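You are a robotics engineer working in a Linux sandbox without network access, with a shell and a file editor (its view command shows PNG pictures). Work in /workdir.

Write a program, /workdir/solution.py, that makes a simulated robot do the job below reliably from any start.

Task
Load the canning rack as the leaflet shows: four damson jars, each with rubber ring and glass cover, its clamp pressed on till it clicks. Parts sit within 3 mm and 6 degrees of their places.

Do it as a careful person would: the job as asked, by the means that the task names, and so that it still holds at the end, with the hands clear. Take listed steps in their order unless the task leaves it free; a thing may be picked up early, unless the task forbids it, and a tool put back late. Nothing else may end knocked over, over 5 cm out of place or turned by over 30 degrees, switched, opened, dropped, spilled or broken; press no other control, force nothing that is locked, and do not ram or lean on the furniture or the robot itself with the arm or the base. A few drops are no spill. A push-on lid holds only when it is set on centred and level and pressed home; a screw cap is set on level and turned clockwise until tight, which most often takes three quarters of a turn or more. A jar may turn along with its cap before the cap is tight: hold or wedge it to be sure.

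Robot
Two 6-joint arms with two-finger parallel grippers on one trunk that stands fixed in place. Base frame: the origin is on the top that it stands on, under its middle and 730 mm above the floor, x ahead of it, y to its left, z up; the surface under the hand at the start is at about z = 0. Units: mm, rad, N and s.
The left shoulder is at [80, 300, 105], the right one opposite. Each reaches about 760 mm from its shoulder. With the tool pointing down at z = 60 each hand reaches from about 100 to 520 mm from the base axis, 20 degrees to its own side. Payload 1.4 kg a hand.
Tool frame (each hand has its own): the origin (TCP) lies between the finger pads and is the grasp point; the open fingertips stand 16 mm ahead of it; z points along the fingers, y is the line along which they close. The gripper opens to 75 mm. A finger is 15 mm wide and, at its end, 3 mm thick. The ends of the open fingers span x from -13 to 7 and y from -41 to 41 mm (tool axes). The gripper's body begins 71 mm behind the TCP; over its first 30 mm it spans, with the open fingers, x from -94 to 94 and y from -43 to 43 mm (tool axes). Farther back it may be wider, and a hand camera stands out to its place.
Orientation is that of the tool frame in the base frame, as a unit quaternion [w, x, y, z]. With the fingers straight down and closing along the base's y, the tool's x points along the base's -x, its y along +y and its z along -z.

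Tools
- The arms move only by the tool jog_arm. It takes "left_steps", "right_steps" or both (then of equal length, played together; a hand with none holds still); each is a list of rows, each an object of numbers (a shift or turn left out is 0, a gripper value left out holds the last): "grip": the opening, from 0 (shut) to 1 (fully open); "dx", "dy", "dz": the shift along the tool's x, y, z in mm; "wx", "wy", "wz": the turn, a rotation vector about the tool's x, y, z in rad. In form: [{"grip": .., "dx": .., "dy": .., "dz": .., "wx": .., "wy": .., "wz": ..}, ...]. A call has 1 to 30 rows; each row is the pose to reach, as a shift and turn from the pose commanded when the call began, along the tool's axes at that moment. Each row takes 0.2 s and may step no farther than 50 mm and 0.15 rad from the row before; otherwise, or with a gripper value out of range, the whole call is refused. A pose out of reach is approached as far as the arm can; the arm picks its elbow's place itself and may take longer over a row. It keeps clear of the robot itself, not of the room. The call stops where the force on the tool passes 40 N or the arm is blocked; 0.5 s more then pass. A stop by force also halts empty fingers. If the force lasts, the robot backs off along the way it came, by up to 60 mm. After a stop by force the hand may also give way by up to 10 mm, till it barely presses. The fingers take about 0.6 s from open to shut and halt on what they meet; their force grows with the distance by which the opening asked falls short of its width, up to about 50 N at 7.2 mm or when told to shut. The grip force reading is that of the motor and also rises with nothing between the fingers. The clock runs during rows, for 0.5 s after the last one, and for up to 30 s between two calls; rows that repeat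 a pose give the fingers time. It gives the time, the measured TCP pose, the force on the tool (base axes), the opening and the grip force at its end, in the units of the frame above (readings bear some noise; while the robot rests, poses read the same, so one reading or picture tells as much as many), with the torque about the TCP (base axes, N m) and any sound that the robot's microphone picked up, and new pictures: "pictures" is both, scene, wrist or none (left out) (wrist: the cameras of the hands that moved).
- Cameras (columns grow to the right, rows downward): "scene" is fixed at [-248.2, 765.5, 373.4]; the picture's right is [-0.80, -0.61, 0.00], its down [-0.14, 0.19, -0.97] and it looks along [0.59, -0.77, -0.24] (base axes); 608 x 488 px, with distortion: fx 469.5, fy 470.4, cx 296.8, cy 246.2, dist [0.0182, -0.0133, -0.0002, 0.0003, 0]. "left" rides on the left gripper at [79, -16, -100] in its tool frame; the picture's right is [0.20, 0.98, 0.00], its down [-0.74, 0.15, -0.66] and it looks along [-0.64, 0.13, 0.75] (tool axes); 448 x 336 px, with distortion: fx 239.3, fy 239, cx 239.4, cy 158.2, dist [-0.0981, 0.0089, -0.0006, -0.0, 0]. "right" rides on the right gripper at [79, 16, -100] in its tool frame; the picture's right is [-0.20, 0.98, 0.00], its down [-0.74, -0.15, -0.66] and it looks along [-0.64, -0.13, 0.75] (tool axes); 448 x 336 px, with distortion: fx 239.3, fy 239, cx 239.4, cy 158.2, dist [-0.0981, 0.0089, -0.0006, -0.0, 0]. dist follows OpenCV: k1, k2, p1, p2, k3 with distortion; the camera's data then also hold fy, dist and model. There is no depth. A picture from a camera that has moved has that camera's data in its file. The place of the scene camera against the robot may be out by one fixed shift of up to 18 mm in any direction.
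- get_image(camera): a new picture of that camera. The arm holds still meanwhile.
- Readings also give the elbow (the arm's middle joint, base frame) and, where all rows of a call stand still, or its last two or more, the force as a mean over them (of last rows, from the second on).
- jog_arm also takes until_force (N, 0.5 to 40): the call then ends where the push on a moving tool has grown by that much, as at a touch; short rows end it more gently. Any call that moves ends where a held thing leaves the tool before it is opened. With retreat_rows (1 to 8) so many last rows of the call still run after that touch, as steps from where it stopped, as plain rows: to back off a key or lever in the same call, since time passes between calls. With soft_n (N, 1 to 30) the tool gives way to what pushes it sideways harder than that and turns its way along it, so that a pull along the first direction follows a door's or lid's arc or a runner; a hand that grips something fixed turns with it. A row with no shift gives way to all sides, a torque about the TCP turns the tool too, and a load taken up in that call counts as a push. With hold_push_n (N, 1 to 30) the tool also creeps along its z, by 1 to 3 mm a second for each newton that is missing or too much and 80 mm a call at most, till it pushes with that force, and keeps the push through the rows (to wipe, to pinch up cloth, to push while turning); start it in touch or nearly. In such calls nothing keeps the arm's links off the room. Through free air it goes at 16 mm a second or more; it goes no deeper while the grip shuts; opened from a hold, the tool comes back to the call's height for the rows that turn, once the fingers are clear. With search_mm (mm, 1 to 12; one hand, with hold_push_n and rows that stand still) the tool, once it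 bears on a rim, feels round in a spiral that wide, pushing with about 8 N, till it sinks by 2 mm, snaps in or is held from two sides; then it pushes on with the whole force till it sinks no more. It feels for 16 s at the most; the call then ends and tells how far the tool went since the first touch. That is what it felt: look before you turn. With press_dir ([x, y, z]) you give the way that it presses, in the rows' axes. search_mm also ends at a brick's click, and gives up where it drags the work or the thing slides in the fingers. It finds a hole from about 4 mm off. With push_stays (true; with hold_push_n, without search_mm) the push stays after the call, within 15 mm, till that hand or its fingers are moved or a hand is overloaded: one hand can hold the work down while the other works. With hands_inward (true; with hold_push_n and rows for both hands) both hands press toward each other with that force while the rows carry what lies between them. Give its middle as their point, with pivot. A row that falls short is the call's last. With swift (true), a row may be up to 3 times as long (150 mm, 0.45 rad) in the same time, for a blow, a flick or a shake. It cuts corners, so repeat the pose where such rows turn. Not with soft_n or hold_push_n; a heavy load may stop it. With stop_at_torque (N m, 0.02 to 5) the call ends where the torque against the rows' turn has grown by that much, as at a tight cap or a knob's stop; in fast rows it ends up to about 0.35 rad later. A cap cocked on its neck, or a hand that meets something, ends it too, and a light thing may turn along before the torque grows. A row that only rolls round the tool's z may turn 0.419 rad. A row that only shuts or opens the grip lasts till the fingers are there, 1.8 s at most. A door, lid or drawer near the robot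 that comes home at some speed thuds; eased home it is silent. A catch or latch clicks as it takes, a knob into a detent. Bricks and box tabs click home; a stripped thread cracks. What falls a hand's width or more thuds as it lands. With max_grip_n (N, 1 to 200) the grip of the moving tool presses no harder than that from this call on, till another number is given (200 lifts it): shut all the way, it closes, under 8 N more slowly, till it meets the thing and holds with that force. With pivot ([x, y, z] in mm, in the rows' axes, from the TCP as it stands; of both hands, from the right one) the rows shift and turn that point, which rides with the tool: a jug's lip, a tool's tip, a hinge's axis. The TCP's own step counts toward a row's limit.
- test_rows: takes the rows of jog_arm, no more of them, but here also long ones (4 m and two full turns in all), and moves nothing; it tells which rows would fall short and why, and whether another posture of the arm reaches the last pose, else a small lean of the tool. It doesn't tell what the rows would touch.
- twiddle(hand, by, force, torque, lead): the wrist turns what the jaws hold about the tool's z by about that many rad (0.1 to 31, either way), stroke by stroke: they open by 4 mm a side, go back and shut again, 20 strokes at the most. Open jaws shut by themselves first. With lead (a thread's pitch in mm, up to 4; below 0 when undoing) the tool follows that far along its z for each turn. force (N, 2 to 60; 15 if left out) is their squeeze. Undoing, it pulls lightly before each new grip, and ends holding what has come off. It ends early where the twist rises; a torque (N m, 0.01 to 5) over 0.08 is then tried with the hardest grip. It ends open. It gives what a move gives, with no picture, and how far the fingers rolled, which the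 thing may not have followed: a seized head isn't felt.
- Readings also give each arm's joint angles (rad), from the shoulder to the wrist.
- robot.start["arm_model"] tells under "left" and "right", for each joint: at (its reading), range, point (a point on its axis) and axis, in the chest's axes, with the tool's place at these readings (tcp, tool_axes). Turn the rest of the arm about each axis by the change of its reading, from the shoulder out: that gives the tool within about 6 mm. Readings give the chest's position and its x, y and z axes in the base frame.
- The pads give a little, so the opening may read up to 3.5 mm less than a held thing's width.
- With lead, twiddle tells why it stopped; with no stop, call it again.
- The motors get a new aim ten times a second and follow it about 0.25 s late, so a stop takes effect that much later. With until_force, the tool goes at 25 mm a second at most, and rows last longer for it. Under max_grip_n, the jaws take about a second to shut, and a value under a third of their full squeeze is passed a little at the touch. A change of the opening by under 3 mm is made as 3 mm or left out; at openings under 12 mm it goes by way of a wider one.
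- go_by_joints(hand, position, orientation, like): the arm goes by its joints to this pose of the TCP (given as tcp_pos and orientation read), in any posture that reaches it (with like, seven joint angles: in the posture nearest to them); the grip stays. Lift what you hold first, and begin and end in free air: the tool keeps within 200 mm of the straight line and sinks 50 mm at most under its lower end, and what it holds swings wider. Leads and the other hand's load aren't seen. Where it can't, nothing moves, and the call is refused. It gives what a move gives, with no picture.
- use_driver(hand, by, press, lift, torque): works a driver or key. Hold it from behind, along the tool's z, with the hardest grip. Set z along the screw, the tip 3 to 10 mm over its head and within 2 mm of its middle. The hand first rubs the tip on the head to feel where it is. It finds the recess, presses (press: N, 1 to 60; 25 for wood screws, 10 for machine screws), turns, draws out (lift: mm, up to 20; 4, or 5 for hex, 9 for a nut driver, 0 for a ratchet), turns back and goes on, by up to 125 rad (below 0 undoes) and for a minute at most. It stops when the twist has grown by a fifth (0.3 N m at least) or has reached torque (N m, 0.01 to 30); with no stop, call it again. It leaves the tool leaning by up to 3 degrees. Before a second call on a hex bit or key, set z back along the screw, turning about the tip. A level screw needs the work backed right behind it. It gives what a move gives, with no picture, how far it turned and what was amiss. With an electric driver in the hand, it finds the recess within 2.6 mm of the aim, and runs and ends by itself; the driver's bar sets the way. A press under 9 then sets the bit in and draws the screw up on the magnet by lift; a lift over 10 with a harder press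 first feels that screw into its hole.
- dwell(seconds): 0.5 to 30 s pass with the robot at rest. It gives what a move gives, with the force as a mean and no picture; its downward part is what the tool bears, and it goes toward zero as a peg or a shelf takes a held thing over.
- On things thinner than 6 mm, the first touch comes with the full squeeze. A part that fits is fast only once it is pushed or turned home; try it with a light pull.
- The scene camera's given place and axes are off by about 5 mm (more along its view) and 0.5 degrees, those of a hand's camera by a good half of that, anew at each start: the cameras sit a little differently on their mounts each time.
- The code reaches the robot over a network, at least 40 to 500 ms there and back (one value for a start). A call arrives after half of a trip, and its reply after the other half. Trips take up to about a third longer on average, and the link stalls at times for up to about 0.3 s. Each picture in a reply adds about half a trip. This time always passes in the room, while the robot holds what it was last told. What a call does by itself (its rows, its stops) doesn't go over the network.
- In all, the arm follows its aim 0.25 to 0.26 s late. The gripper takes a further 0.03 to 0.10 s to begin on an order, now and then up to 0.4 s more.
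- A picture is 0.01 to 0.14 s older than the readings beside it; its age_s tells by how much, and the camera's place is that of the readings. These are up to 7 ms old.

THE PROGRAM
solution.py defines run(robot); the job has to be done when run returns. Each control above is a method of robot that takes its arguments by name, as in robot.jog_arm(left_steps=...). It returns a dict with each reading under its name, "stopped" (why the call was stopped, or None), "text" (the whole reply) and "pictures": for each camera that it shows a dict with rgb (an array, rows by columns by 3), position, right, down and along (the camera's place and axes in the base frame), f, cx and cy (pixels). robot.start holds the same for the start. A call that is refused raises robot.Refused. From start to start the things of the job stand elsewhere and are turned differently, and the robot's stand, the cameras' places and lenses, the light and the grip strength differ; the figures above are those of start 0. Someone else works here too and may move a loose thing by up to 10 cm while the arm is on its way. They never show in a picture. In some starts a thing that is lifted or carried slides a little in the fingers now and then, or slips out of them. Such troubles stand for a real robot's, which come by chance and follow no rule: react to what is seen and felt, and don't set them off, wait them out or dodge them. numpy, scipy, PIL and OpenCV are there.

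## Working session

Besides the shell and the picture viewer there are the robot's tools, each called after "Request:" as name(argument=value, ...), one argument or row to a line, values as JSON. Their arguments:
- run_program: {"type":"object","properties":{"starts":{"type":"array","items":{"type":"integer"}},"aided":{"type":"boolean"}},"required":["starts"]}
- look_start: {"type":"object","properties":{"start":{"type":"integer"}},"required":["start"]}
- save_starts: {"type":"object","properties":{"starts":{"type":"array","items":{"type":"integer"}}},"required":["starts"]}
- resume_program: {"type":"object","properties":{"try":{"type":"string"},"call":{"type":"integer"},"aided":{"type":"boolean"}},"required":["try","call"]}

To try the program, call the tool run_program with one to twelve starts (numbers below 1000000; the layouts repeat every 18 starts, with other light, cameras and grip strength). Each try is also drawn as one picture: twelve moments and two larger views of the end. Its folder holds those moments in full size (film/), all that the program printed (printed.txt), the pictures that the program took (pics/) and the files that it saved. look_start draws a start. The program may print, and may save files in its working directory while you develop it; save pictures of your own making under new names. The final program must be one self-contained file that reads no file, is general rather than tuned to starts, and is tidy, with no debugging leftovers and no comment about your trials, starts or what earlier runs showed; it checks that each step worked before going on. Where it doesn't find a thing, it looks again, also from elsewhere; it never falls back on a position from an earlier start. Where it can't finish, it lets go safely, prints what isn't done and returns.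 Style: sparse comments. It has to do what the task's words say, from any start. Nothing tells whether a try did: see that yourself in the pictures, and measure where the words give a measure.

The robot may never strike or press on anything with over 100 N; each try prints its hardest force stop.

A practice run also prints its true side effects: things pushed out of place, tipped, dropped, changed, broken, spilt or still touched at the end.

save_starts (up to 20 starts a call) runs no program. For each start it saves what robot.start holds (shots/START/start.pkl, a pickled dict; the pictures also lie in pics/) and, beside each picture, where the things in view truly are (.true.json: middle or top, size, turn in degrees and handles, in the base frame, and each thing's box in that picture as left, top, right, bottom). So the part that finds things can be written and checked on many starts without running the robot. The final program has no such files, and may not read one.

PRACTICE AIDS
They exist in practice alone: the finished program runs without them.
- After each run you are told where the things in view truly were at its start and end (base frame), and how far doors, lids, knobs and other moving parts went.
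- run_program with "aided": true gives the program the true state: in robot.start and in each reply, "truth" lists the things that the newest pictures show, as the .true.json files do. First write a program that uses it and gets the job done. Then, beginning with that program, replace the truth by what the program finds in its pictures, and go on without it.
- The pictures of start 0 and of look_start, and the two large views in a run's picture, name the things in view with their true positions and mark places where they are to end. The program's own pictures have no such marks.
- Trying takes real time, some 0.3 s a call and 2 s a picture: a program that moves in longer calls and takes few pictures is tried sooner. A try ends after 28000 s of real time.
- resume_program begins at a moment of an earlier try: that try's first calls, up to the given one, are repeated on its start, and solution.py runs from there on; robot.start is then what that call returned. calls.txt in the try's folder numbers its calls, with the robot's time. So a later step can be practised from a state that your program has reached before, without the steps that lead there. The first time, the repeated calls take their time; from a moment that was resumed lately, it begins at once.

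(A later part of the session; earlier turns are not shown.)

```bash
cd /workdir; python3 -c "
import json
for s in range(18):
    d=json.load(open(f'shots/{s}/pics/000_scene.true.json'))
    print('==',s)
    for t in sorted(d['things'],key=lambda t:t['name']):
        print('  ',t['name'],t['centre'],t['size'],t['yaw'],t['tilt'],t['foot_top_z'], {k:v for k,v in t.items() if k not in ('name','centre','size','yaw','tilt','foot_top_z','box')} or '')
"
```

```text
== 0
   damson jar [183.0, 224.0, 40.0] [58.0, 58.0, 70.0] 38.0 16 [-4.0, 85.0] 
   damson jar [148.0, -60.0, 28.0] [58.0, 58.0, 70.0] 82.0 88 [-14.0, 69.0] 
   damson jar [405.0, 87.0, 47.0] [58.0, 58.0, 70.0] -143.0 0 [12.0, 82.0] 
   damson jar [495.0, 296.0, 47.0] [58.0, 58.0, 70.0] -84.0 0 [12.0, 82.0] 
   glass jar cover [292.0, 295.0, 29.0] [58.0, 58.0, 11.0] -90.0 0 [23.0, 34.0] 
   glass jar cover [392.0, 295.0, 29.0] [58.0, 58.0, 11.0] -90.0 0 [23.0, 34.0] 
   glass jar cover [492.0, 195.0, 29.0] [58.0, 58.0, 11.0] -90.0 0 [23.0, 34.0] 
   glass jar cover [492.0, 95.0, 29.0] [58.0, 58.0, 11.0] -90.0 0 [23.0, 34.0] 
   rubber sealing ring [292.0, -290.0, 27.0] [57.0, 56.0, 2.0] -90.0 0 [26.0, 29.0] 
   rubber sealing ring [292.0, -385.0, 27.0] [57.0, 56.0, 2.0] -90.0 0 [26.0, 29.0] 
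   rubber sealing ring [392.0, -290.0, 27.0] [57.0, 56.0, 2.0] -90.0 0 [26.0, 29.0] 
   rubber sealing ring [392.0, -385.0, 27.0] [57.0, 56.0, 2.0] -90.0 0 [26.0, 29.0] 
   spring clamp [219.0, -491.0, 19.0] [66.0, 14.0, 33.0] 157.0 90 [12.0, 26.0] 
   spring clamp [369.0, -476.0, 19.0] [66.0, 14.0, 33.0] -55.0 90 [12.0, 26.0] 
   spring clamp [548.0, -433.0, 17.0] [66.0, 14.0, 33.0] 2.0 91 [0.0, 35.0] 
   spring clamp [461.0, -389.0, 19.0] [66.0, 14.0, 33.0] 85.0 90 [12.0, 26.0] 
== 1
   canning leaflet [599.0, 290.0, 133.0] [420.0, 193.0, 265.0] -90.0 0 [0.0, 265.0] 
   damson jar [117.0, -19.0, 35.0] [58.0, 58.0, 70.0] -143.0 0 [0.0, 70.0] 
   damson jar [132.0, 151.0, 40.0] [58.0, 58.0, 70.0] -158.0 15 [-3.0, 84.0] 
   damson jar [327.0, 118.0, 47.0] [58.0, 58.0, 70.0] 1.0 0 [12.0, 82.0] 
   damson jar [316.0, 252.0, 47.0] [58.0, 58.0, 70.0] -25.0 0 [12.0, 82.0] 
   glass jar cover [342.0, 345.0, 29.0] [58.0, 58.0, 11.0] -90.0 0 [23.0, 34.0] 
   glass jar cover [442.0, 245.0, 29.0] [58.0, 58.0, 11.0] -90.0 0 [23.0, 34.0] 
   glass jar cover [442.0, 145.0, 29.0] [58.0, 58.0, 11.0] -90.0 0 [23.0, 34.0] 
   rubber sealing ring [242.0, -240.0, 27.0] [57.0, 56.0, 2.0] -90.0 0 [26.0, 29.0] 
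   rubber sealing ring [242.0, -335.0, 27.0] [57.0, 56.0, 2.0] -90.0 0 [26.0, 29.0] 
   rubber sealing ring [342.0, -240.0, 27.0] [57.0, 56.0, 2.0] -90.0 0 [26.0, 29.0] 
   rubber sealing ring [342.0, -335.0, 27.0] [57.0, 56.0, 2.0] -90.0 0 [26.0, 29.0] 
   spring clamp [171.0, -145.0, 19.0] [66.0, 14.0, 33.0] 96.0 90 [12.0, 26.0] 
   spring clamp [494.0, -350.0, 19.0] [66.0, 14.0, 33.0] -119.0 90 [12.0, 26.0] 
   spring clamp [421.0, -310.0, 19.0] [66.0, 14.0, 33.0] -23.0 90 [12.0, 26.0] 
   spring clamp [411.0, -218.0, 19.0] [66.0, 14.0, 33.0] 53.0 90 [12.0, 26.0] 
== 2
   canning leaflet [651.0, 355.0, 133.0] [420.0, 193.0, 265.0] -90.0 0 [0.0, 265.0] 
   damson jar [147.0, 124.0, 28.0] [58.0, 58.0, 70.0] 91.0 88 [-14.0, 69.0] 
   damson jar [392.0, 195.0, 47.0] [58.0, 58.0, 70.0] -81.0 0 [12.0, 82.0] 
   damson jar [369.0, 305.0, 47.0] [58.0, 58.0, 70.0] -69.0 0 [12.0, 82.0] 
   glass jar cover [292.0, 395.0, 29.0] [58.0, 58.0, 11.0] -90.0 0 [23.0, 34.0] 
   glass jar cover [392.0, 395.0, 29.0] [58.0, 58.0, 11.0] -90.0 0 [23.0, 34.0] 
   glass jar cover [492.0, 295.0, 29.0] [58.0, 58.0, 11.0] -90.0 0 [23.0, 34.0] 
   glass jar cover [492.0, 195.0, 29.0] [58.0, 58.0, 11.0] -90.0 0 [23.0, 34.0] 
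   rubber sealing ring [292.0, -190.0, 27.0] [57.0, 56.0, 2.0] -90.0 0 [26.0, 29.0] 
   rubber sealing ring [292.0, -285.0, 27.0] [57.0, 56.0, 2.0] -90.0 0 [26.0, 29.0] 
   rubber sealing ring [392.0, -190.0, 27.0] [57.0, 56.0, 2.0] -90.0 0 [26.0, 29.0] 
   rubber sealing ring [392.0, -285.0, 27.0] [57.0, 56.0, 2.0] -90.0 0 [26.0, 29.0] 
   spring clamp [237.0, -346.0, 19.0] [66.0, 14.0, 33.0] 150.0 90 [12.0, 26.0] 
   spring clamp [491.0, -453.0, 19.0] [66.0, 14.0, 33.0] 135.0 90 [12.0, 26.0] 
   spring clamp [503.0, -146.0, 19.0] [66.0, 14.0, 33.0] -173.0 90 [12.0, 26.0] 
   spring clamp [516.0, -299.0, 19.0] [66.0, 14.0, 33.0] -179.0 90 [12.0, 26.0] 
== 3
   damson jar [150.0, 50.0, 28.0] [58.0, 58.0, 70.0] -86.0 88 [-14.0, 70.0] 
   damson jar [143.0, 382.0, 28.0] [58.0, 58.0, 70.0] 94.0 88 [-14.0, 69.0] 
   damson jar [392.0, 295.0, 47.0] [58.0, 58.0, 70.0] -81.0 0 [12.0, 82.0] 
   damson jar [413.0, 410.0, 47.0] [58.0, 58.0, 70.0] 86.0 0 [12.0, 82.0] 
   glass jar cover [292.0, 495.0, 29.0] [58.0, 58.0, 11.0] -90.0 0 [23.0, 34.0] 
   glass jar cover [392.0, 495.0, 29.0] [58.0, 58.0, 11.0] -90.0 0 [23.0, 34.0] 
   glass jar cover [492.0, 395.0, 29.0] [58.0, 58.0, 11.0] -90.0 0 [23.0, 34.0] 
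   glass jar cover [492.0, 295.0, 29.0] [58.0, 58.0, 11.0] -90.0 0 [23.0, 34.0] 
   rubber sealing ring [292.0, -90.0, 27.0] [57.0, 56.0, 2.0] -90.0 0 [26.0, 29.0] 
   rubber sealing ring [292.0, -185.0, 27.0] [57.0, 56.0, 2.0] -90.0 0 [26.0, 29.0] 
   rubber sealing ring [392.0, -90.0, 27.0] [57.0, 56.0, 2.0] -90.0 0 [26.0, 29.0] 
   rubber sealing ring [392.0, -185.0, 27.0] [57.0, 56.0, 2.0] -90.0 0 [26.0, 29.0] 
   spring clamp [205.0, -376.0, 17.0] [66.0, 14.0, 33.0] 10.0 180 [0.0, 33.0] 
   spring clamp [517.0, -250.0, 19.0] [66.0, 14.0, 33.0] 117.0 90 [12.0, 26.0] 
   spring clamp [570.0, -82.0, 17.0] [66.0, 14.0, 33.0] 112.0 180 [0.0, 33.0] 
   spring clamp [535.0, 42.0, 19.0] [66.0, 14.0, 33.0] 146.0 90 [12.0, 26.0] 
== 4
   damson jar [180.0, -7.0, 35.0] [58.0, 58.0, 70.0] -149.0 0 [0.0, 70.0] 
   damson jar [257.0, 281.0, 47.0] [58.0, 58.0, 70.0] 175.0 0 [12.0, 82.0] 
   damson jar [392.0, 195.0, 47.0] [58.0, 58.0, 70.0] -81.0 0 [12.0, 82.0] 
   damson jar [392.0, 295.0, 47.0] [58.0, 58.0, 70.0] -69.0 0 [12.0, 82.0] 
   glass jar cover [292.0, 395.0, 29.0] [58.0, 58.0, 11.0] -90.0 0 [23.0, 34.0] 
   glass jar cover [392.0, 395.0, 29.0] [58.0, 58.0, 11.0] -90.0 0 [23.0, 34.0] 
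   glass jar cover [492.0, 295.0, 29.0] [58.0, 58.0, 11.0] -90.0 0 [23.0, 34.0] 
   glass jar cover [492.0, 195.0, 29.0] [58.0, 58.0, 11.0] -90.0 0 [23.0, 34.0] 
   rubber sealing ring [292.0, -190.0, 27.0] [57.0, 56.0, 2.0] -90.0 0 [26.0, 29.0] 
   rubber sealing ring [292.0, -285.0, 27.0] [57.0, 56.0, 2.0] -90.0 0 [26.0, 29.0] 
   rubber sealing ring [392.0, -190.0, 27.0] [57.0, 56.0, 2.0] -90.0 0 [26.0, 29.0] 
   rubber sealing ring [392.0, -285.0, 27.0] [57.0, 56.0, 2.0] -90.0 0 [26.0, 29.0] 
   spring clamp [163.0, -159.0, 7.0] [66.0, 14.0, 33.0] -85.0 90 [0.0, 14.0] 
   spring clamp [366.0, -432.0, 19.0] [66.0, 14.0, 33.0] 76.0 90 [12.0, 26.0] 
   spring clamp [446.0, -416.0, 19.0] [66.0, 14.0, 33.0] -12.0 90 [12.0, 26.0] 
   spring clamp [485.0, -362.0, 19.0] [66.0, 14.0, 33.0] -151.0 90 [12.0, 26.0] 
== 5
   damson jar [215.0, 193.0, 47.0] [58.0, 58.0, 70.0] 147.0 0 [12.0, 82.0] 
   damson jar [143.0, 69.0, 28.0] [58.0, 58.0, 70.0] 93.0 88 [-14.0, 69.0] 
   damson jar [401.0, 248.0, 47.0] [58.0, 58.0, 70.0] -128.0 0 [12.0, 82.0] 
   damson jar [363.0, 490.0, 40.0] [58.0, 58.0, 70.0] -8.0 15 [-2.0, 82.0] 
   glass jar cover [292.0, 395.0, 29.0] [58.0, 58.0, 11.0] -90.0 0 [23.0, 34.0] 
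   glass jar cover [392.0, 395.0, 29.0] [58.0, 58.0, 11.0] -90.0 0 [23.0, 34.0] 
   glass jar cover [492.0, 295.0, 29.0] [58.0, 58.0, 11.0] -90.0 0 [23.0, 34.0] 
   glass jar cover [492.0, 195.0, 29.0] [58.0, 58.0, 11.0] -90.0 0 [23.0, 34.0] 
   rubber sealing ring [292.0, -190.0, 27.0] [57.0, 56.0, 2.0] -90.0 0 [26.0, 29.0] 
   rubber sealing ring [292.0, -285.0, 27.0] [57.0, 56.0, 2.0] -90.0 0 [26.0, 29.0] 
   rubber sealing ring [392.0, -190.0, 27.0] [57.0, 56.0, 2.0] -90.0 0 [26.0, 29.0] 
   rubber sealing ring [392.0, -285.0, 27.0] [57.0, 56.0, 2.0] -90.0 0 [26.0, 29.0] 
   spring clamp [177.0, -371.0, 7.0] [66.0, 14.0, 33.0] 7.0 90 [0.0, 14.0] 
   spring clamp [403.0, -397.0, 19.0] [66.0, 14.0, 33.0] -70.0 90 [12.0, 26.0] 
   spring clamp [544.0, -253.0, 19.0] [66.0, 14.0, 33.0] 123.0 110 [-2.0, 39.0] 
   spring clamp [474.0, -334.0, 19.0] [66.0, 14.0, 33.0] -165.0 90 [12.0, 26.0] 
== 6
   damson jar [140.0, -45.0, 28.0] [58.0, 58.0, 70.0] 170.0 88 [-2.0, 59.0] 
   damson jar [180.0, 195.0, 39.0] [58.0, 58.0, 70.0] 97.0 13 [-2.0, 81.0] 
   damson jar [392.0, 95.0, 47.0] [58.0, 58.0, 70.0] -81.0 0 [12.0, 82.0] 
   damson jar [407.0, 186.0, 47.0] [58.0, 58.0, 70.0] -49.0 0 [12.0, 82.0] 
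   glass jar cover [292.0, 295.0, 29.0] [58.0, 58.0, 11.0] -90.0 0 [23.0, 34.0] 
   glass jar cover [392.0, 295.0, 29.0] [58.0, 58.0, 11.0] -90.0 0 [23.0, 34.0] 
   glass jar cover [492.0, 195.0, 29.0] [58.0, 58.0, 11.0] -90.0 0 [23.0, 34.0] 
   glass jar cover [492.0, 95.0, 29.0] [58.0, 58.0, 11.0] -90.0 0 [23.0, 34.0] 
   rubber sealing ring [292.0, -290.0, 27.0] [57.0, 56.0, 2.0] -90.0 0 [26.0, 29.0] 
   rubber sealing ring [292.0, -385.0, 27.0] [57.0, 56.0, 2.0] -90.0 0 [26.0, 29.0] 
   rubber sealing ring [392.0, -290.0, 27.0] [57.0, 56.0, 2.0] -90.0 0 [26.0, 29.0] 
   rubber sealing ring [392.0, -385.0, 27.0] [57.0, 56.0, 2.0] -90.0 0 [26.0, 29.0] 
   spring clamp [166.0, -359.0, 7.0] [66.0, 14.0, 33.0] 66.0 90 [0.0, 14.0] 
   spring clamp [493.0, -289.0, 19.0] [66.0, 14.0, 33.0] -127.0 90 [12.0, 26.0] 
   spring clamp [520.0, -466.0, 19.0] [66.0, 14.0, 33.0] -108.0 90 [12.0, 26.0] 
   spring clamp [529.0, -391.0, 19.0] [66.0, 14.0, 33.0] -61.0 90 [12.0, 26.0] 
== 7
   damson jar [184.0, 11.0, 35.0] [58.0, 58.0, 70.0] 73.0 0 [0.0, 70.0] 
   damson jar [273.0, 108.0, 47.0] [58.0, 58.0, 70.0] -178.0 0 [12.0, 82.0] 
   damson jar [494.0, 285.0, 47.0] [58.0, 58.0, 70.0] -146.0 0 [12.0, 82.0] 
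   damson jar [397.0, 70.0, 47.0] [58.0, 58.0, 70.0] 14.0 0 [12.0, 82.0] 
   glass jar cover [292.0, 295.0, 29.0] [58.0, 58.0, 11.0] -90.0 0 [23.0, 34.0] 
   glass jar cover [392.0, 295.0, 29.0] [58.0, 58.0, 11.0] -90.0 0 [23.0, 34.0] 
   glass jar cover [492.0, 195.0, 29.0] [58.0, 58.0, 11.0] -90.0 0 [23.0, 34.0] 
   glass jar cover [492.0, 95.0, 29.0] [58.0, 58.0, 11.0] -90.0 0 [23.0, 34.0] 
   rubber sealing ring [292.0, -290.0, 27.0] [57.0, 56.0, 2.0] -90.0 0 [26.0, 29.0] 
   rubber sealing ring [292.0, -385.0, 27.0] [57.0, 56.0, 2.0] -90.0 0 [26.0, 29.0] 
   rubber sealing ring [392.0, -290.0, 27.0] [57.0, 56.0, 2.0] -90.0 0 [26.0, 29.0] 
   rubber sealing ring [392.0, -385.0, 27.0] [57.0, 56.0, 2.0] -90.0 0 [26.0, 29.0] 
   spring clamp [192.0, -203.0, 14.0] [66.0, 14.0, 33.0] -42.0 98 [-1.0, 29.0] 
   spring clamp [447.0, -310.0, 19.0] [66.0, 14.0, 33.0] 87.0 90 [12.0, 26.0] 
   spring clamp [496.0, -540.0, 19.0] [66.0, 14.0, 33.0] 20.0 90 [12.0, 26.0] 
   spring clamp [536.0, -298.0, 19.0] [66.0, 14.0, 33.0] -151.0 90 [12.0, 26.0] 
== 8
   canning leaflet [599.0, 290.0, 133.0] [420.0, 193.0, 265.0] -90.0 0 [0.0, 265.0] 
   damson jar [122.0, -85.0, 35.0] [58.0, 58.0, 70.0] 1.0 0 [0.0, 70.0] 
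   damson jar [103.0, 95.0, 28.0] [58.0, 58.0, 70.0] -92.0 88 [-8.0, 63.0] 
   damson jar [319.0, 145.0, 47.0] [58.0, 58.0, 70.0] -114.0 0 [12.0, 82.0] 
   damson jar [342.0, 245.0, 47.0] [58.0, 58.0, 70.0] -69.0 0 [12.0, 82.0] 
   glass jar cover [342.0, 345.0, 29.0] [58.0, 58.0, 11.0] -90.0 0 [23.0, 34.0] 
   glass jar cover [442.0, 245.0, 29.0] [58.0, 58.0, 11.0] -90.0 0 [23.0, 34.0] 
   glass jar cover [442.0, 145.0, 29.0] [58.0, 58.0, 11.0] -90.0 0 [23.0, 34.0] 
   rubber sealing ring [242.0, -240.0, 27.0] [57.0, 56.0, 2.0] -90.0 0 [26.0, 29.0] 
   rubber sealing ring [242.0, -335.0, 27.0] [57.0, 56.0, 2.0] -90.0 0 [26.0, 29.0] 
   rubber sealing ring [342.0, -240.0, 27.0] [57.0, 56.0, 2.0] -90.0 0 [26.0, 29.0] 
   rubber sealing ring [342.0, -335.0, 27.0] [57.0, 56.0, 2.0] -90.0 0 [26.0, 29.0] 
   spring clamp [134.0, -484.0, 15.0] [66.0, 14.0, 33.0] -1.0 99 [-1.0, 31.0] 
   spring clamp [405.0, -213.0, 19.0] [66.0, 14.0, 33.0] 110.0 90 [12.0, 26.0] 
   spring clamp [462.0, -295.0, 19.0] [66.0, 14.0, 33.0] -167.0 90 [12.0, 26.0] 
   spring clamp [438.0, -513.0, 18.0] [66.0, 14.0, 33.0] 36.0 109 [-2.0, 39.0] 
== 9
   damson jar [151.0, 275.0, 28.0] [58.0, 58.0, 70.0] -91.0 88 [-9.0, 66.0] 
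   damson jar [145.0, 128.0, 28.0] [58.0, 58.0, 70.0] -88.0 88 [-14.0, 70.0] 
   damson jar [375.0, -13.0, 47.0] [58.0, 58.0, 70.0] -165.0 0 [12.0, 82.0] 
   damson jar [392.0, 95.0, 47.0] [58.0, 58.0, 70.0] -69.0 0 [12.0, 82.0] 
   glass jar cover [292.0, 195.0, 29.0] [58.0, 58.0, 11.0] -90.0 0 [23.0, 34.0] 
   glass jar cover [392.0, 195.0, 29.0] [58.0, 58.0, 11.0] -90.0 0 [23.0, 34.0] 
   glass jar cover [492.0, 95.0, 29.0] [58.0, 58.0, 11.0] -90.0 0 [23.0, 34.0] 
   glass jar cover [492.0, -5.0, 29.0] [58.0, 58.0, 11.0] -90.0 0 [23.0, 34.0] 
   rubber sealing ring [292.0, -390.0, 27.0] [57.0, 56.0, 2.0] -90.0 0 [26.0, 29.0] 
   rubber sealing ring [292.0, -485.0, 27.0] [57.0, 56.0, 2.0] -90.0 0 [26.0, 29.0] 
   rubber sealing ring [392.0, -390.0, 27.0] [57.0, 56.0, 2.0] -90.0 0 [26.0, 29.0] 
   rubber sealing ring [392.0, -485.0, 27.0] [57.0, 56.0, 2.0] -90.0 0 [26.0, 29.0] 
   spring clamp [176.0, -604.0, 7.0] [66.0, 14.0, 33.0] -88.0 90 [0.0, 14.0] 
   spring clamp [332.0, -595.0, 29.0] [66.0, 14.0, 33.0] -90.0 0 [12.0, 45.0] 
   spring clamp [460.0, -569.0, 19.0] [66.0, 14.0, 33.0] 100.0 90 [12.0, 26.0] 
   spring clamp [535.0, -566.0, 19.0] [66.0, 14.0, 33.0] 166.0 90 [12.0, 26.0] 
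== 10
   damson jar [180.0, 73.0, 40.0] [58.0, 58.0, 70.0] -118.0 14 [-3.0, 83.0] 
   damson jar [292.0, 95.0, 47.0] [58.0, 58.0, 70.0] -93.0 0 [12.0, 82.0] 
   damson jar [443.0, 337.0, 28.0] [58.0, 58.0, 70.0] 1.0 88 [-14.0, 69.0] 
   damson jar [401.0, 18.0, 47.0] [58.0, 58.0, 70.0] -13.0 0 [12.0, 82.0] 
   glass jar cover [292.0, 195.0, 29.0] [58.0, 58.0, 11.0] -90.0 0 [23.0, 34.0] 
   glass jar cover [392.0, 195.0, 29.0] [58.0, 58.0, 11.0] -90.0 0 [23.0, 34.0] 
   glass jar cover [492.0, 95.0, 29.0] [58.0, 58.0, 11.0] -90.0 0 [23.0, 34.0] 
   glass jar cover [492.0, -5.0, 29.0] [58.0, 58.0, 11.0] -90.0 0 [23.0, 34.0] 
   rubber sealing ring [292.0, -390.0, 27.0] [57.0, 56.0, 2.0] -90.0 0 [26.0, 29.0] 
   rubber sealing ring [292.0, -485.0, 27.0] [57.0, 56.0, 2.0] -90.0 0 [26.0, 29.0] 
   rubber sealing ring [392.0, -390.0, 27.0] [57.0, 56.0, 2.0] -90.0 0 [26.0, 29.0] 
   rubber sealing ring [392.0, -485.0, 27.0] [57.0, 56.0, 2.0] -90.0 0 [26.0, 29.0] 
   spring clamp [232.0, -444.0, 19.0] [66.0, 14.0, 33.0] -87.0 90 [12.0, 26.0] 
   spring clamp [497.0, -655.0, 19.0] [66.0, 14.0, 33.0] -117.0 90 [12.0, 26.0] 
   spring clamp [472.0, -514.0, 19.0] [66.0, 14.0, 33.0] 119.0 90 [12.0, 26.0] 
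   spring clamp [480.0, -382.0, 19.0] [66.0, 14.0, 33.0] 135.0 90 [12.0, 26.0] 
== 11
   damson jar [177.0, 58.0, 35.0] [58.0, 58.0, 70.0] 30.0 0 [0.0, 70.0] 
   damson jar [184.0, 154.0, 40.0] [58.0, 58.0, 70.0] 105.0 16 [-3.0, 84.0] 
   damson jar [392.0, -5.0, 47.0] [58.0, 58.0, 70.0] -81.0 0 [12.0, 82.0] 
   damson jar [392.0, 95.0, 47.0] [58.0, 58.0, 70.0] -69.0 0 [12.0, 82.0] 
   glass jar cover [292.0, 195.0, 29.0] [58.0, 58.0, 11.0] -90.0 0 [23.0, 34.0] 
   glass jar cover [392.0, 195.0, 29.0] [58.0, 58.0, 11.0] -90.0 0 [23.0, 34.0] 
   glass jar cover [492.0, 95.0, 29.0] [58.0, 58.0, 11.0] -90.0 0 [23.0, 34.0] 
   glass jar cover [492.0, -5.0, 29.0] [58.0, 58.0, 11.0] -90.0 0 [23.0, 34.0] 
   rubber sealing ring [292.0, -390.0, 27.0] [57.0, 56.0, 2.0] -90.0 0 [26.0, 29.0] 
   rubber sealing ring [292.0, -485.0, 27.0] [57.0, 56.0, 2.0] -90.0 0 [26.0, 29.0] 
   rubber sealing ring [392.0, -390.0, 27.0] [57.0, 56.0, 2.0] -90.0 0 [26.0, 29.0] 
   rubber sealing ring [392.0, -485.0, 27.0] [57.0, 56.0, 2.0] -90.0 0 [26.0, 29.0] 
   spring clamp [192.0, -350.0, 15.0] [66.0, 14.0, 33.0] -152.0 99 [-1.0, 31.0] 
   spring clamp [496.0, -445.0, 19.0] [66.0, 14.0, 33.0] -111.0 90 [12.0, 26.0] 
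   spring clamp [432.0, -586.0, 19.0] [66.0, 14.0, 33.0] -38.0 90 [12.0, 26.0] 
   spring clamp [542.0, -635.0, 19.0] [66.0, 14.0, 33.0] -14.0 90 [12.0, 26.0] 
== 12
   damson jar [143.0, 449.0, 28.0] [58.0, 58.0, 70.0] -92.0 88 [-8.0, 63.0] 
   damson jar [144.0, 70.0, 28.0] [58.0, 58.0, 70.0] -90.0 88 [-14.0, 69.0] 
   damson jar [473.0, 489.0, 47.0] [58.0, 58.0, 70.0] -160.0 0 [12.0, 82.0] 
   damson jar [408.0, 339.0, 47.0] [58.0, 58.0, 70.0] -33.0 0 [12.0, 82.0] 
   glass jar cover [292.0, 445.0, 29.0] [58.0, 58.0, 11.0] -90.0 0 [23.0, 34.0] 
   glass jar cover [392.0, 445.0, 29.0] [58.0, 58.0, 11.0] -90.0 0 [23.0, 34.0] 
   glass jar cover [492.0, 345.0, 29.0] [58.0, 58.0, 11.0] -90.0 0 [23.0, 34.0] 
   glass jar cover [492.0, 245.0, 29.0] [58.0, 58.0, 11.0] -90.0 0 [23.0, 34.0] 
   rubber sealing ring [292.0, -140.0, 27.0] [57.0, 56.0, 2.0] -90.0 0 [26.0, 29.0] 
   rubber sealing ring [292.0, -235.0, 27.0] [57.0, 56.0, 2.0] -90.0 0 [26.0, 29.0] 
   rubber sealing ring [392.0, -140.0, 27.0] [57.0, 56.0, 2.0] -90.0 0 [26.0, 29.0] 
   rubber sealing ring [392.0, -235.0, 27.0] [57.0, 56.0, 2.0] -90.0 0 [26.0, 29.0] 
   spring clamp [208.0, -253.0, 18.0] [66.0, 14.0, 33.0] -167.0 94 [-1.0, 37.0] 
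   spring clamp [544.0, -357.0, 19.0] [66.0, 14.0, 33.0] -24.0 90 [12.0, 26.0] 
   spring clamp [461.0, -326.0, 19.0] [66.0, 14.0, 33.0] -101.0 90 [12.0, 26.0] 
   spring clamp [476.0, -145.0, 19.0] [66.0, 14.0, 33.0] -24.0 90 [12.0, 26.0] 
== 13
   damson jar [166.0, 66.0, 35.0] [58.0, 58.0, 70.0] -38.0 0 [0.0, 70.0] 
   damson jar [252.0, 258.0, 47.0] [58.0, 58.0, 70.0] 44.0 0 [12.0, 82.0] 
   damson jar [378.0, 158.0, 47.0] [58.0, 58.0, 70.0] 70.0 0 [12.0, 82.0] 
   damson jar [483.0, 377.0, 47.0] [58.0, 58.0, 70.0] -148.0 0 [12.0, 82.0] 
   glass jar cover [292.0, 345.0, 29.0] [58.0, 58.0, 11.0] -90.0 0 [23.0, 34.0] 
   glass jar cover [392.0, 345.0, 29.0] [58.0, 58.0, 11.0] -90.0 0 [23.0, 34.0] 
   glass jar cover [492.0, 245.0, 29.0] [58.0, 58.0, 11.0] -90.0 0 [23.0, 34.0] 
   glass jar cover [492.0, 145.0, 29.0] [58.0, 58.0, 11.0] -90.0 0 [23.0, 34.0] 
   rubber sealing ring [292.0, -240.0, 27.0] [57.0, 56.0, 2.0] -90.0 0 [26.0, 29.0] 
   rubber sealing ring [292.0, -335.0, 27.0] [57.0, 56.0, 2.0] -90.0 0 [26.0, 29.0] 
   rubber sealing ring [392.0, -240.0, 27.0] [57.0, 56.0, 2.0] -90.0 0 [26.0, 29.0] 
   rubber sealing ring [392.0, -335.0, 27.0] [57.0, 56.0, 2.0] -90.0 0 [26.0, 29.0] 
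   spring clamp [194.0, -174.0, 16.0] [66.0, 14.0, 33.0] 22.0 91 [0.0, 32.0] 
   spring clamp [488.0, -321.0, 19.0] [66.0, 14.0, 33.0] 172.0 90 [12.0, 26.0] 
   spring clamp [531.0, -248.0, 19.0] [66.0, 14.0, 33.0] 124.0 90 [12.0, 26.0] 
   spring clamp [390.0, -505.0, 19.0] [66.0, 14.0, 33.0] 95.0 90 [12.0, 26.0] 
== 14
   damson jar [148.0, 444.0, 28.0] [58.0, 58.0, 70.0] 82.0 88 [-9.0, 65.0] 
   damson jar [147.0, 241.0, 28.0] [58.0, 58.0, 70.0] 84.0 88 [-14.0, 69.0] 
   damson jar [473.0, 500.0, 47.0] [58.0, 58.0, 70.0] 2.0 0 [12.0, 82.0] 
   damson jar [404.0, 361.0, 47.0] [58.0, 58.0, 70.0] 22.0 0 [12.0, 82.0] 
   glass jar cover [292.0, 445.0, 29.0] [58.0, 58.0, 11.0] -90.0 0 [23.0, 34.0] 
   glass jar cover [392.0, 445.0, 29.0] [58.0, 58.0, 11.0] -90.0 0 [23.0, 34.0] 
   glass jar cover [492.0, 345.0, 29.0] [58.0, 58.0, 11.0] -90.0 0 [23.0, 34.0] 
   glass jar cover [492.0, 245.0, 29.0] [58.0, 58.0, 11.0] -90.0 0 [23.0, 34.0] 
   rubber sealing ring [292.0, -140.0, 27.0] [57.0, 56.0, 2.0] -90.0 0 [26.0, 29.0] 
   rubber sealing ring [292.0, -235.0, 27.0] [57.0, 56.0, 2.0] -90.0 0 [26.0, 29.0] 
   rubber sealing ring [392.0, -140.0, 27.0] [57.0, 56.0, 2.0] -90.0 0 [26.0, 29.0] 
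   rubber sealing ring [392.0, -235.0, 27.0] [57.0, 56.0, 2.0] -90.0 0 [26.0, 29.0] 
   spring clamp [192.0, -239.0, 14.0] [66.0, 14.0, 33.0] 110.0 76 [0.0, 28.0] 
   spring clamp [374.0, -420.0, 15.0] [66.0, 14.0, 33.0] 2.0 122 [0.0, 29.0] 
   spring clamp [501.0, -337.0, 19.0] [66.0, 14.0, 33.0] -156.0 90 [12.0, 26.0] 
   spring clamp [461.0, -199.0, 19.0] [66.0, 14.0, 33.0] 120.0 90 [12.0, 26.0] 
== 15
   damson jar [215.0, 196.0, 47.0] [58.0, 58.0, 70.0] 101.0 0 [12.0, 82.0] 
   damson jar [185.0, 101.0, 40.0] [58.0, 58.0, 70.0] 97.0 16 [-2.0, 83.0] 
   damson jar [377.0, 206.0, 47.0] [58.0, 58.0, 70.0] -4.0 0 [12.0, 82.0] 
   damson jar [392.0, 295.0, 47.0] [58.0, 58.0, 70.0] -69.0 0 [12.0, 82.0] 
   glass jar cover [292.0, 395.0, 29.0] [58.0, 58.0, 11.0] -90.0 0 [23.0, 34.0] 
   glass jar cover [392.0, 395.0, 29.0] [58.0, 58.0, 11.0] -90.0 0 [23.0, 34.0] 
   glass jar cover [492.0, 295.0, 29.0] [58.0, 58.0, 11.0] -90.0 0 [23.0, 34.0] 
   glass jar cover [492.0, 195.0, 29.0] [58.0, 58.0, 11.0] -90.0 0 [23.0, 34.0] 
   rubber sealing ring [292.0, -190.0, 27.0] [57.0, 56.0, 2.0] -90.0 0 [26.0, 29.0] 
   rubber sealing ring [292.0, -285.0, 27.0] [57.0, 56.0, 2.0] -90.0 0 [26.0, 29.0] 
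   rubber sealing ring [392.0, -190.0, 27.0] [57.0, 56.0, 2.0] -90.0 0 [26.0, 29.0] 
   rubber sealing ring [392.0, -285.0, 27.0] [57.0, 56.0, 2.0] -90.0 0 [26.0, 29.0] 
   spring clamp [223.0, -140.0, 19.0] [66.0, 14.0, 33.0] -87.0 90 [12.0, 26.0] 
   spring clamp [549.0, -389.0, 17.0] [66.0, 14.0, 33.0] 16.0 95 [-1.0, 35.0] 
   spring clamp [463.0, -253.0, 19.0] [66.0, 14.0, 33.0] -107.0 90 [12.0, 26.0] 
   spring clamp [355.0, -401.0, 19.0] [66.0, 14.0, 33.0] 155.0 90 [12.0, 26.0] 
== 16
   damson jar [168.0, 74.0, 35.0] [58.0, 58.0, 70.0] -99.0 0 [0.0, 70.0] 
   damson jar [287.0, -11.0, 47.0] [58.0, 58.0, 70.0] 120.0 0 [12.0, 82.0] 
   damson jar [405.0, 3.0, 47.0] [58.0, 58.0, 70.0] -43.0 0 [12.0, 82.0] 
   damson jar [487.0, 185.0, 47.0] [58.0, 58.0, 70.0] -157.0 0 [12.0, 82.0] 
   glass jar cover [292.0, 195.0, 29.0] [58.0, 58.0, 11.0] -90.0 0 [23.0, 34.0] 
   glass jar cover [392.0, 195.0, 29.0] [58.0, 58.0, 11.0] -90.0 0 [23.0, 34.0] 
   glass jar cover [492.0, 95.0, 29.0] [58.0, 58.0, 11.0] -90.0 0 [23.0, 34.0] 
   glass jar cover [492.0, -5.0, 29.0] [58.0, 58.0, 11.0] -90.0 0 [23.0, 34.0] 
   rubber sealing ring [292.0, -390.0, 27.0] [57.0, 56.0, 2.0] -90.0 0 [26.0, 29.0] 
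   rubber sealing ring [292.0, -485.0, 27.0] [57.0, 56.0, 2.0] -90.0 0 [26.0, 29.0] 
   rubber sealing ring [392.0, -390.0, 27.0] [57.0, 56.0, 2.0] -90.0 0 [26.0, 29.0] 
   rubber sealing ring [392.0, -485.0, 27.0] [57.0, 56.0, 2.0] -90.0 0 [26.0, 29.0] 
   spring clamp [173.0, -398.0, 7.0] [66.0, 14.0, 33.0] -162.0 90 [0.0, 14.0] 
   spring clamp [512.0, -429.0, 19.0] [66.0, 14.0, 33.0] 114.0 90 [12.0, 26.0] 
   spring clamp [336.0, -591.0, 19.0] [66.0, 14.0, 33.0] 28.0 90 [12.0, 26.0] 
   spring clamp [509.0, -365.0, 19.0] [66.0, 14.0, 33.0] 168.0 90 [12.0, 26.0] 
== 17
   damson jar [218.0, 70.0, 47.0] [58.0, 58.0, 70.0] -168.0 0 [12.0, 82.0] 
   damson jar [180.0, 204.0, 39.0] [58.0, 58.0, 70.0] -166.0 12 [-2.0, 81.0] 
   damson jar [406.0, 70.0, 47.0] [58.0, 58.0, 70.0] 102.0 0 [12.0, 82.0] 
   damson jar [386.0, 211.0, 47.0] [58.0, 58.0, 70.0] -56.0 0 [12.0, 82.0] 
   glass jar cover [292.0, 295.0, 29.0] [58.0, 58.0, 11.0] -90.0 0 [23.0, 34.0] 
   glass jar cover [392.0, 295.0, 29.0] [58.0, 58.0, 11.0] -90.0 0 [23.0, 34.0] 
   glass jar cover [492.0, 195.0, 29.0] [58.0, 58.0, 11.0] -90.0 0 [23.0, 34.0] 
   glass jar cover [492.0, 95.0, 29.0] [58.0, 58.0, 11.0] -90.0 0 [23.0, 34.0] 
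   rubber sealing ring [292.0, -290.0, 27.0] [57.0, 56.0, 2.0] -90.0 0 [26.0, 29.0] 
   rubber sealing ring [292.0, -385.0, 27.0] [57.0, 56.0, 2.0] -90.0 0 [26.0, 29.0] 
   rubber sealing ring [392.0, -290.0, 27.0] [57.0, 56.0, 2.0] -90.0 0 [26.0, 29.0] 
   rubber sealing ring [392.0, -385.0, 27.0] [57.0, 56.0, 2.0] -90.0 0 [26.0, 29.0] 
   spring clamp [199.0, -344.0, 16.0] [66.0, 14.0, 33.0] 156.0 84 [0.0, 32.0] 
   spring clamp [433.0, -460.0, 19.0] [66.0, 14.0, 33.0] -166.0 90 [12.0, 26.0] 
   spring clamp [495.0, -362.0, 19.0] [66.0, 14.0, 33.0] 136.0 90 [12.0, 26.0] 
   spring clamp [516.0, -524.0, 19.0] [66.0, 14.0, 33.0] -114.0 90 [12.0, 26.0] 
```

```bash
cd /workdir; mkdir -p v; python3 -c "
import cv2,numpy as np
for k in range(3):
    ims=[cv2.imread(f'shots/{s}/pics/000_scene.png') for s in range(k*6,k*6+6)]
    ims=[cv2.resize(i,(608,488)) for i in ims]
    cv2.imwrite(f'v/sc{k}.png',np.vstack([np.hstack(ims[:3]),np.hstack(ims[3:])]))
"
```

```text
(no output)
```

View /workdir/v/sc0.png

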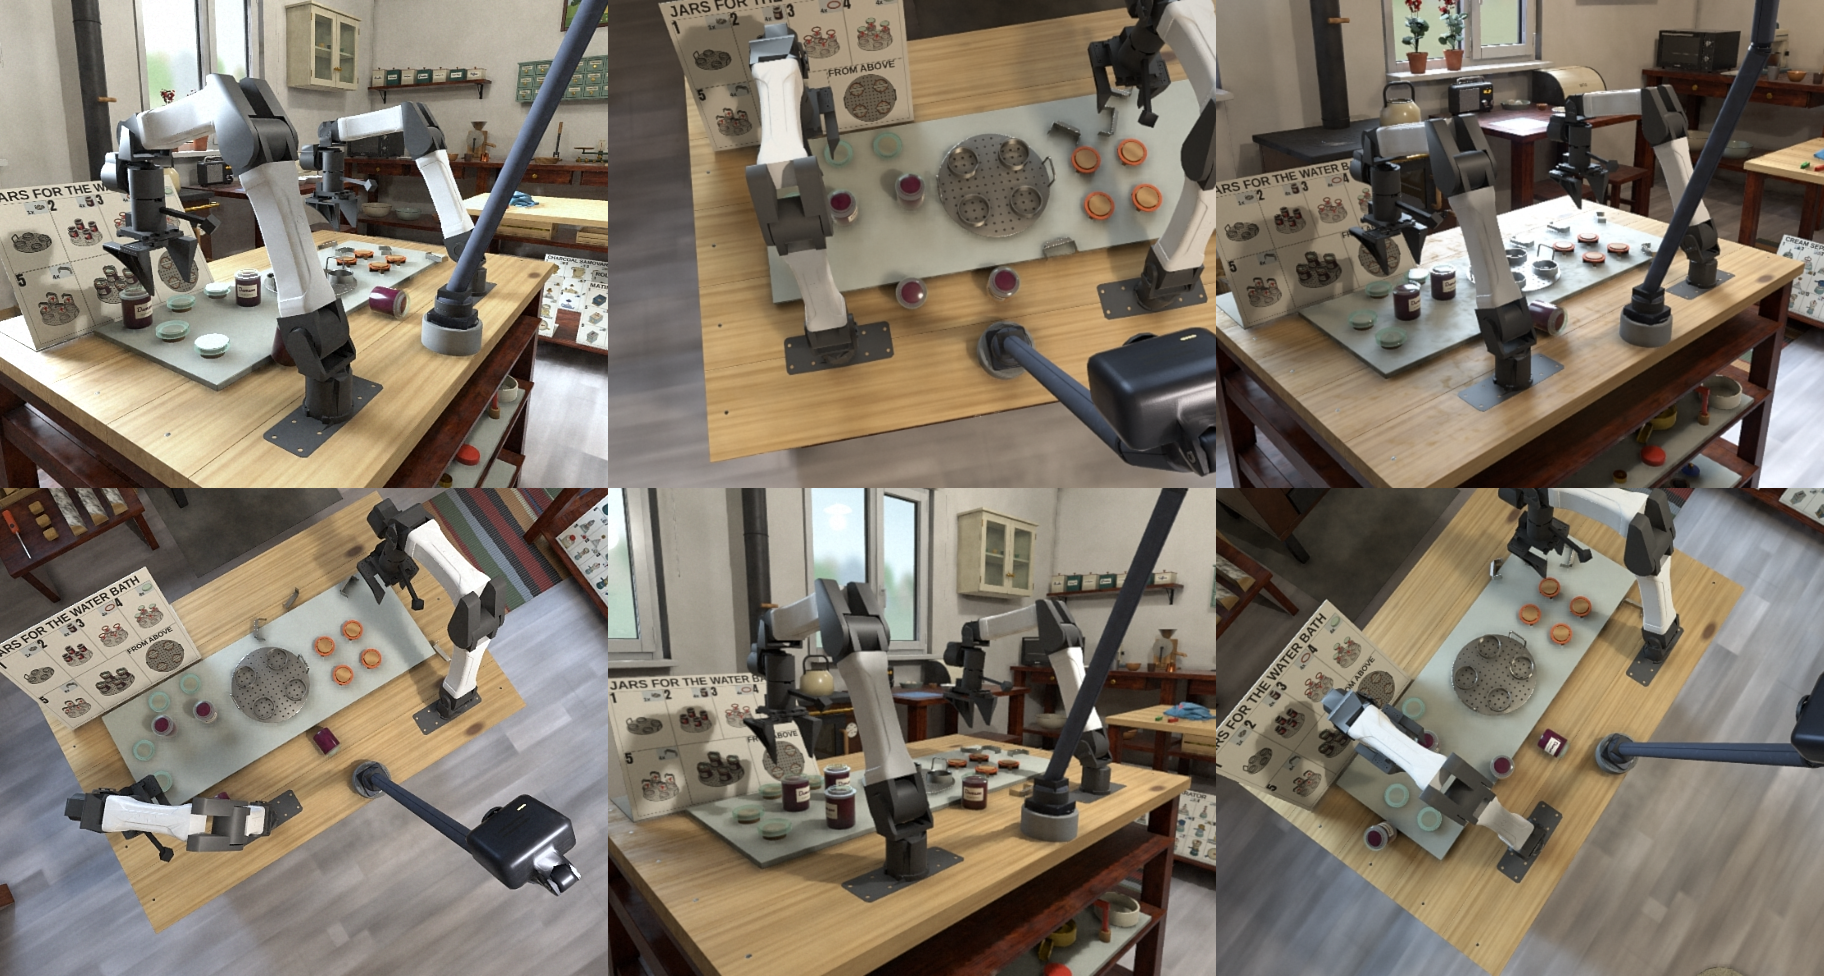

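View /workdir/v/sc1.png

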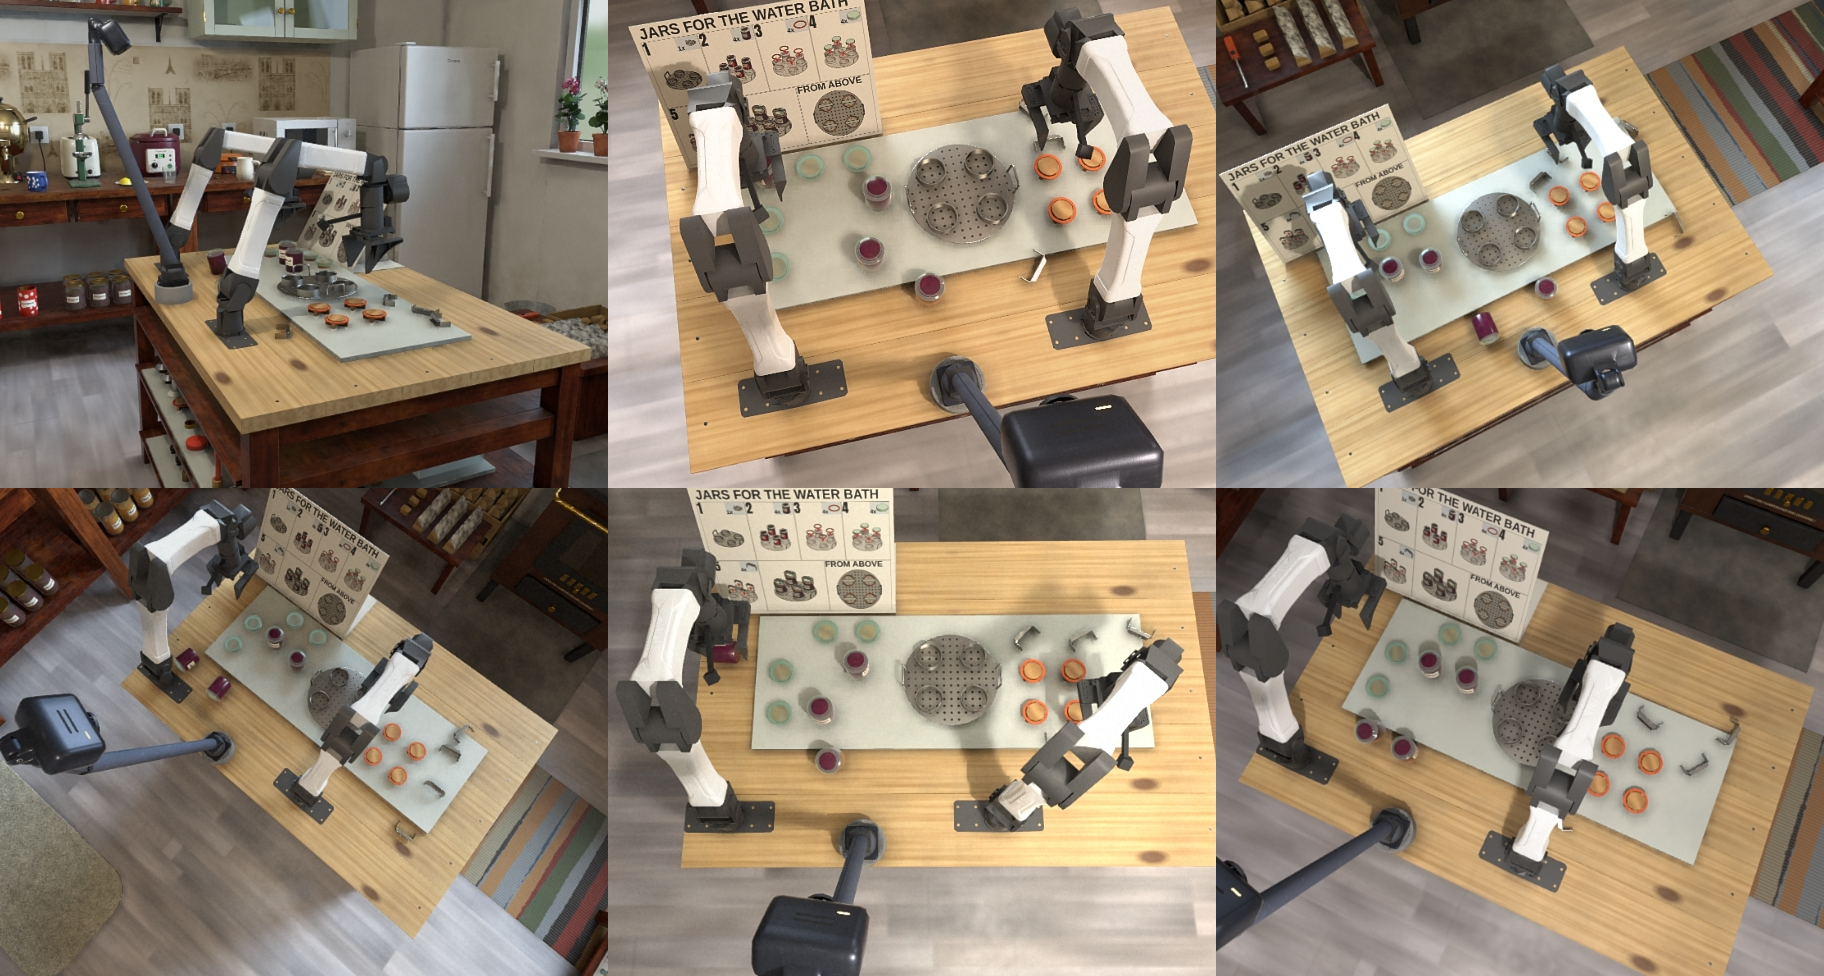

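View /workdir/v/sc2.png

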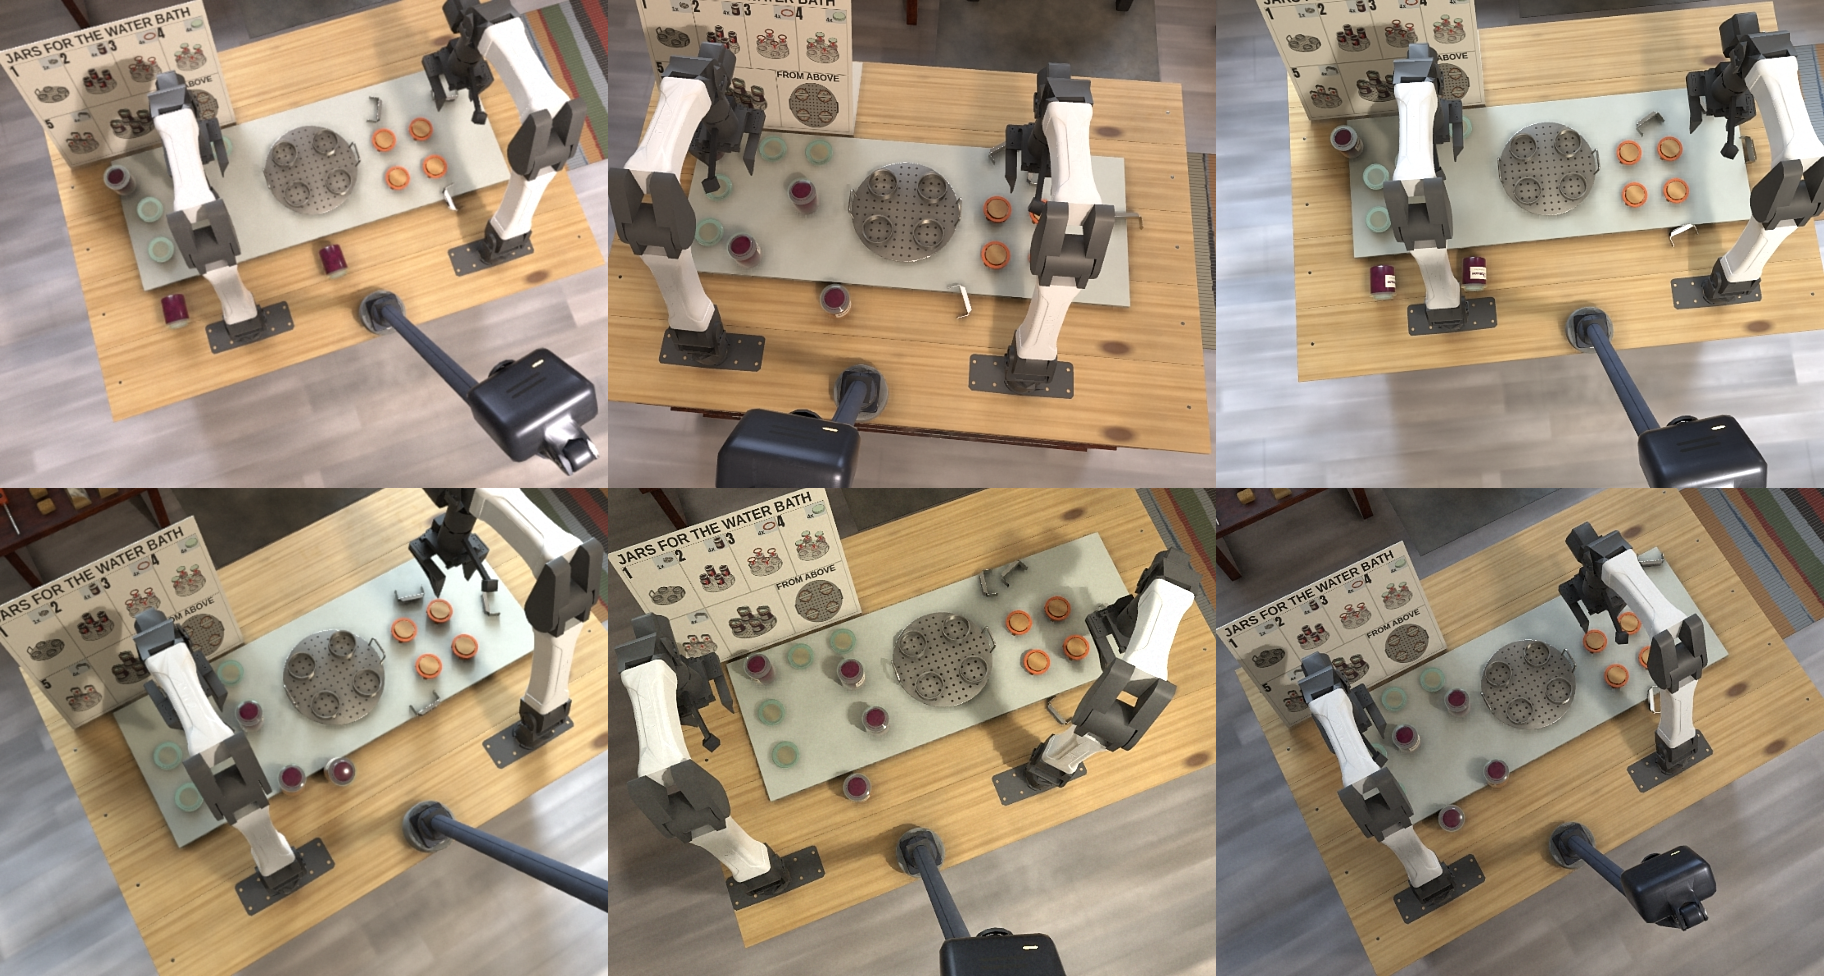

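Request:
look_start(
  start=1,
)

```text
time_s: 0.0
left_tcp_pos: [397.4, 293.7, 117.6]
left_orientation: [-0.003, -0.002, 1.0, -0.006]
left_force: [1.0, 0.3, 0.3]
left_wrist_torque: [0.0, -0.04, 0.03]
left_finger_gap: 74.9
left_finger_force: 0.1
left_joint angles: [0.01, 0.433, 0.0, 1.326, 1.388, 1.559, 0.014]
left_elbow: [191.0, 299.0, 345.1]
right_tcp_pos: [398.3, -294.5, 125.7]
right_orientation: [-0.003, 0.003, 1.0, 0.006]
right_force: [-0.2, 0.7, -0.6]
right_wrist_torque: [0.03, -0.03, -0.02]
right_finger_gap: 74.9
right_finger_force: 0.1
right_joint angles: [0.009, 0.44, 0.0, 1.286, 1.422, 1.559, 0.014]
right_elbow: [192.0, -299.2, 343.9]
chest position: [0.0, -0.1, 105.0]
chest axes: [[1.0, 0.0, 0.0], [0.0, 1.0, 0.0], [0.0, 0.0, 1.0]]
pictures: runs/002_start1/pics/000_scene.png, runs/002_start1/pics/000_right.png, runs/002_start1/pics/000_left.png
```

```bash
cd /workdir; python3 -c "
import cv2,numpy as np
a=cv2.imread('runs/002_start1/pics/000_scene.png')
cv2.imwrite('v/a.png',cv2.resize(a,None,fx=2,fy=2,interpolation=cv2.INTER_CUBIC))
"; ls -R runs
```

```text
runs:
002_start1

runs/002_start1:
pics

runs/002_start1/pics:
000_left.json
000_left.png
000_right.json
000_right.png
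000_scene.json
000_scene.png
```

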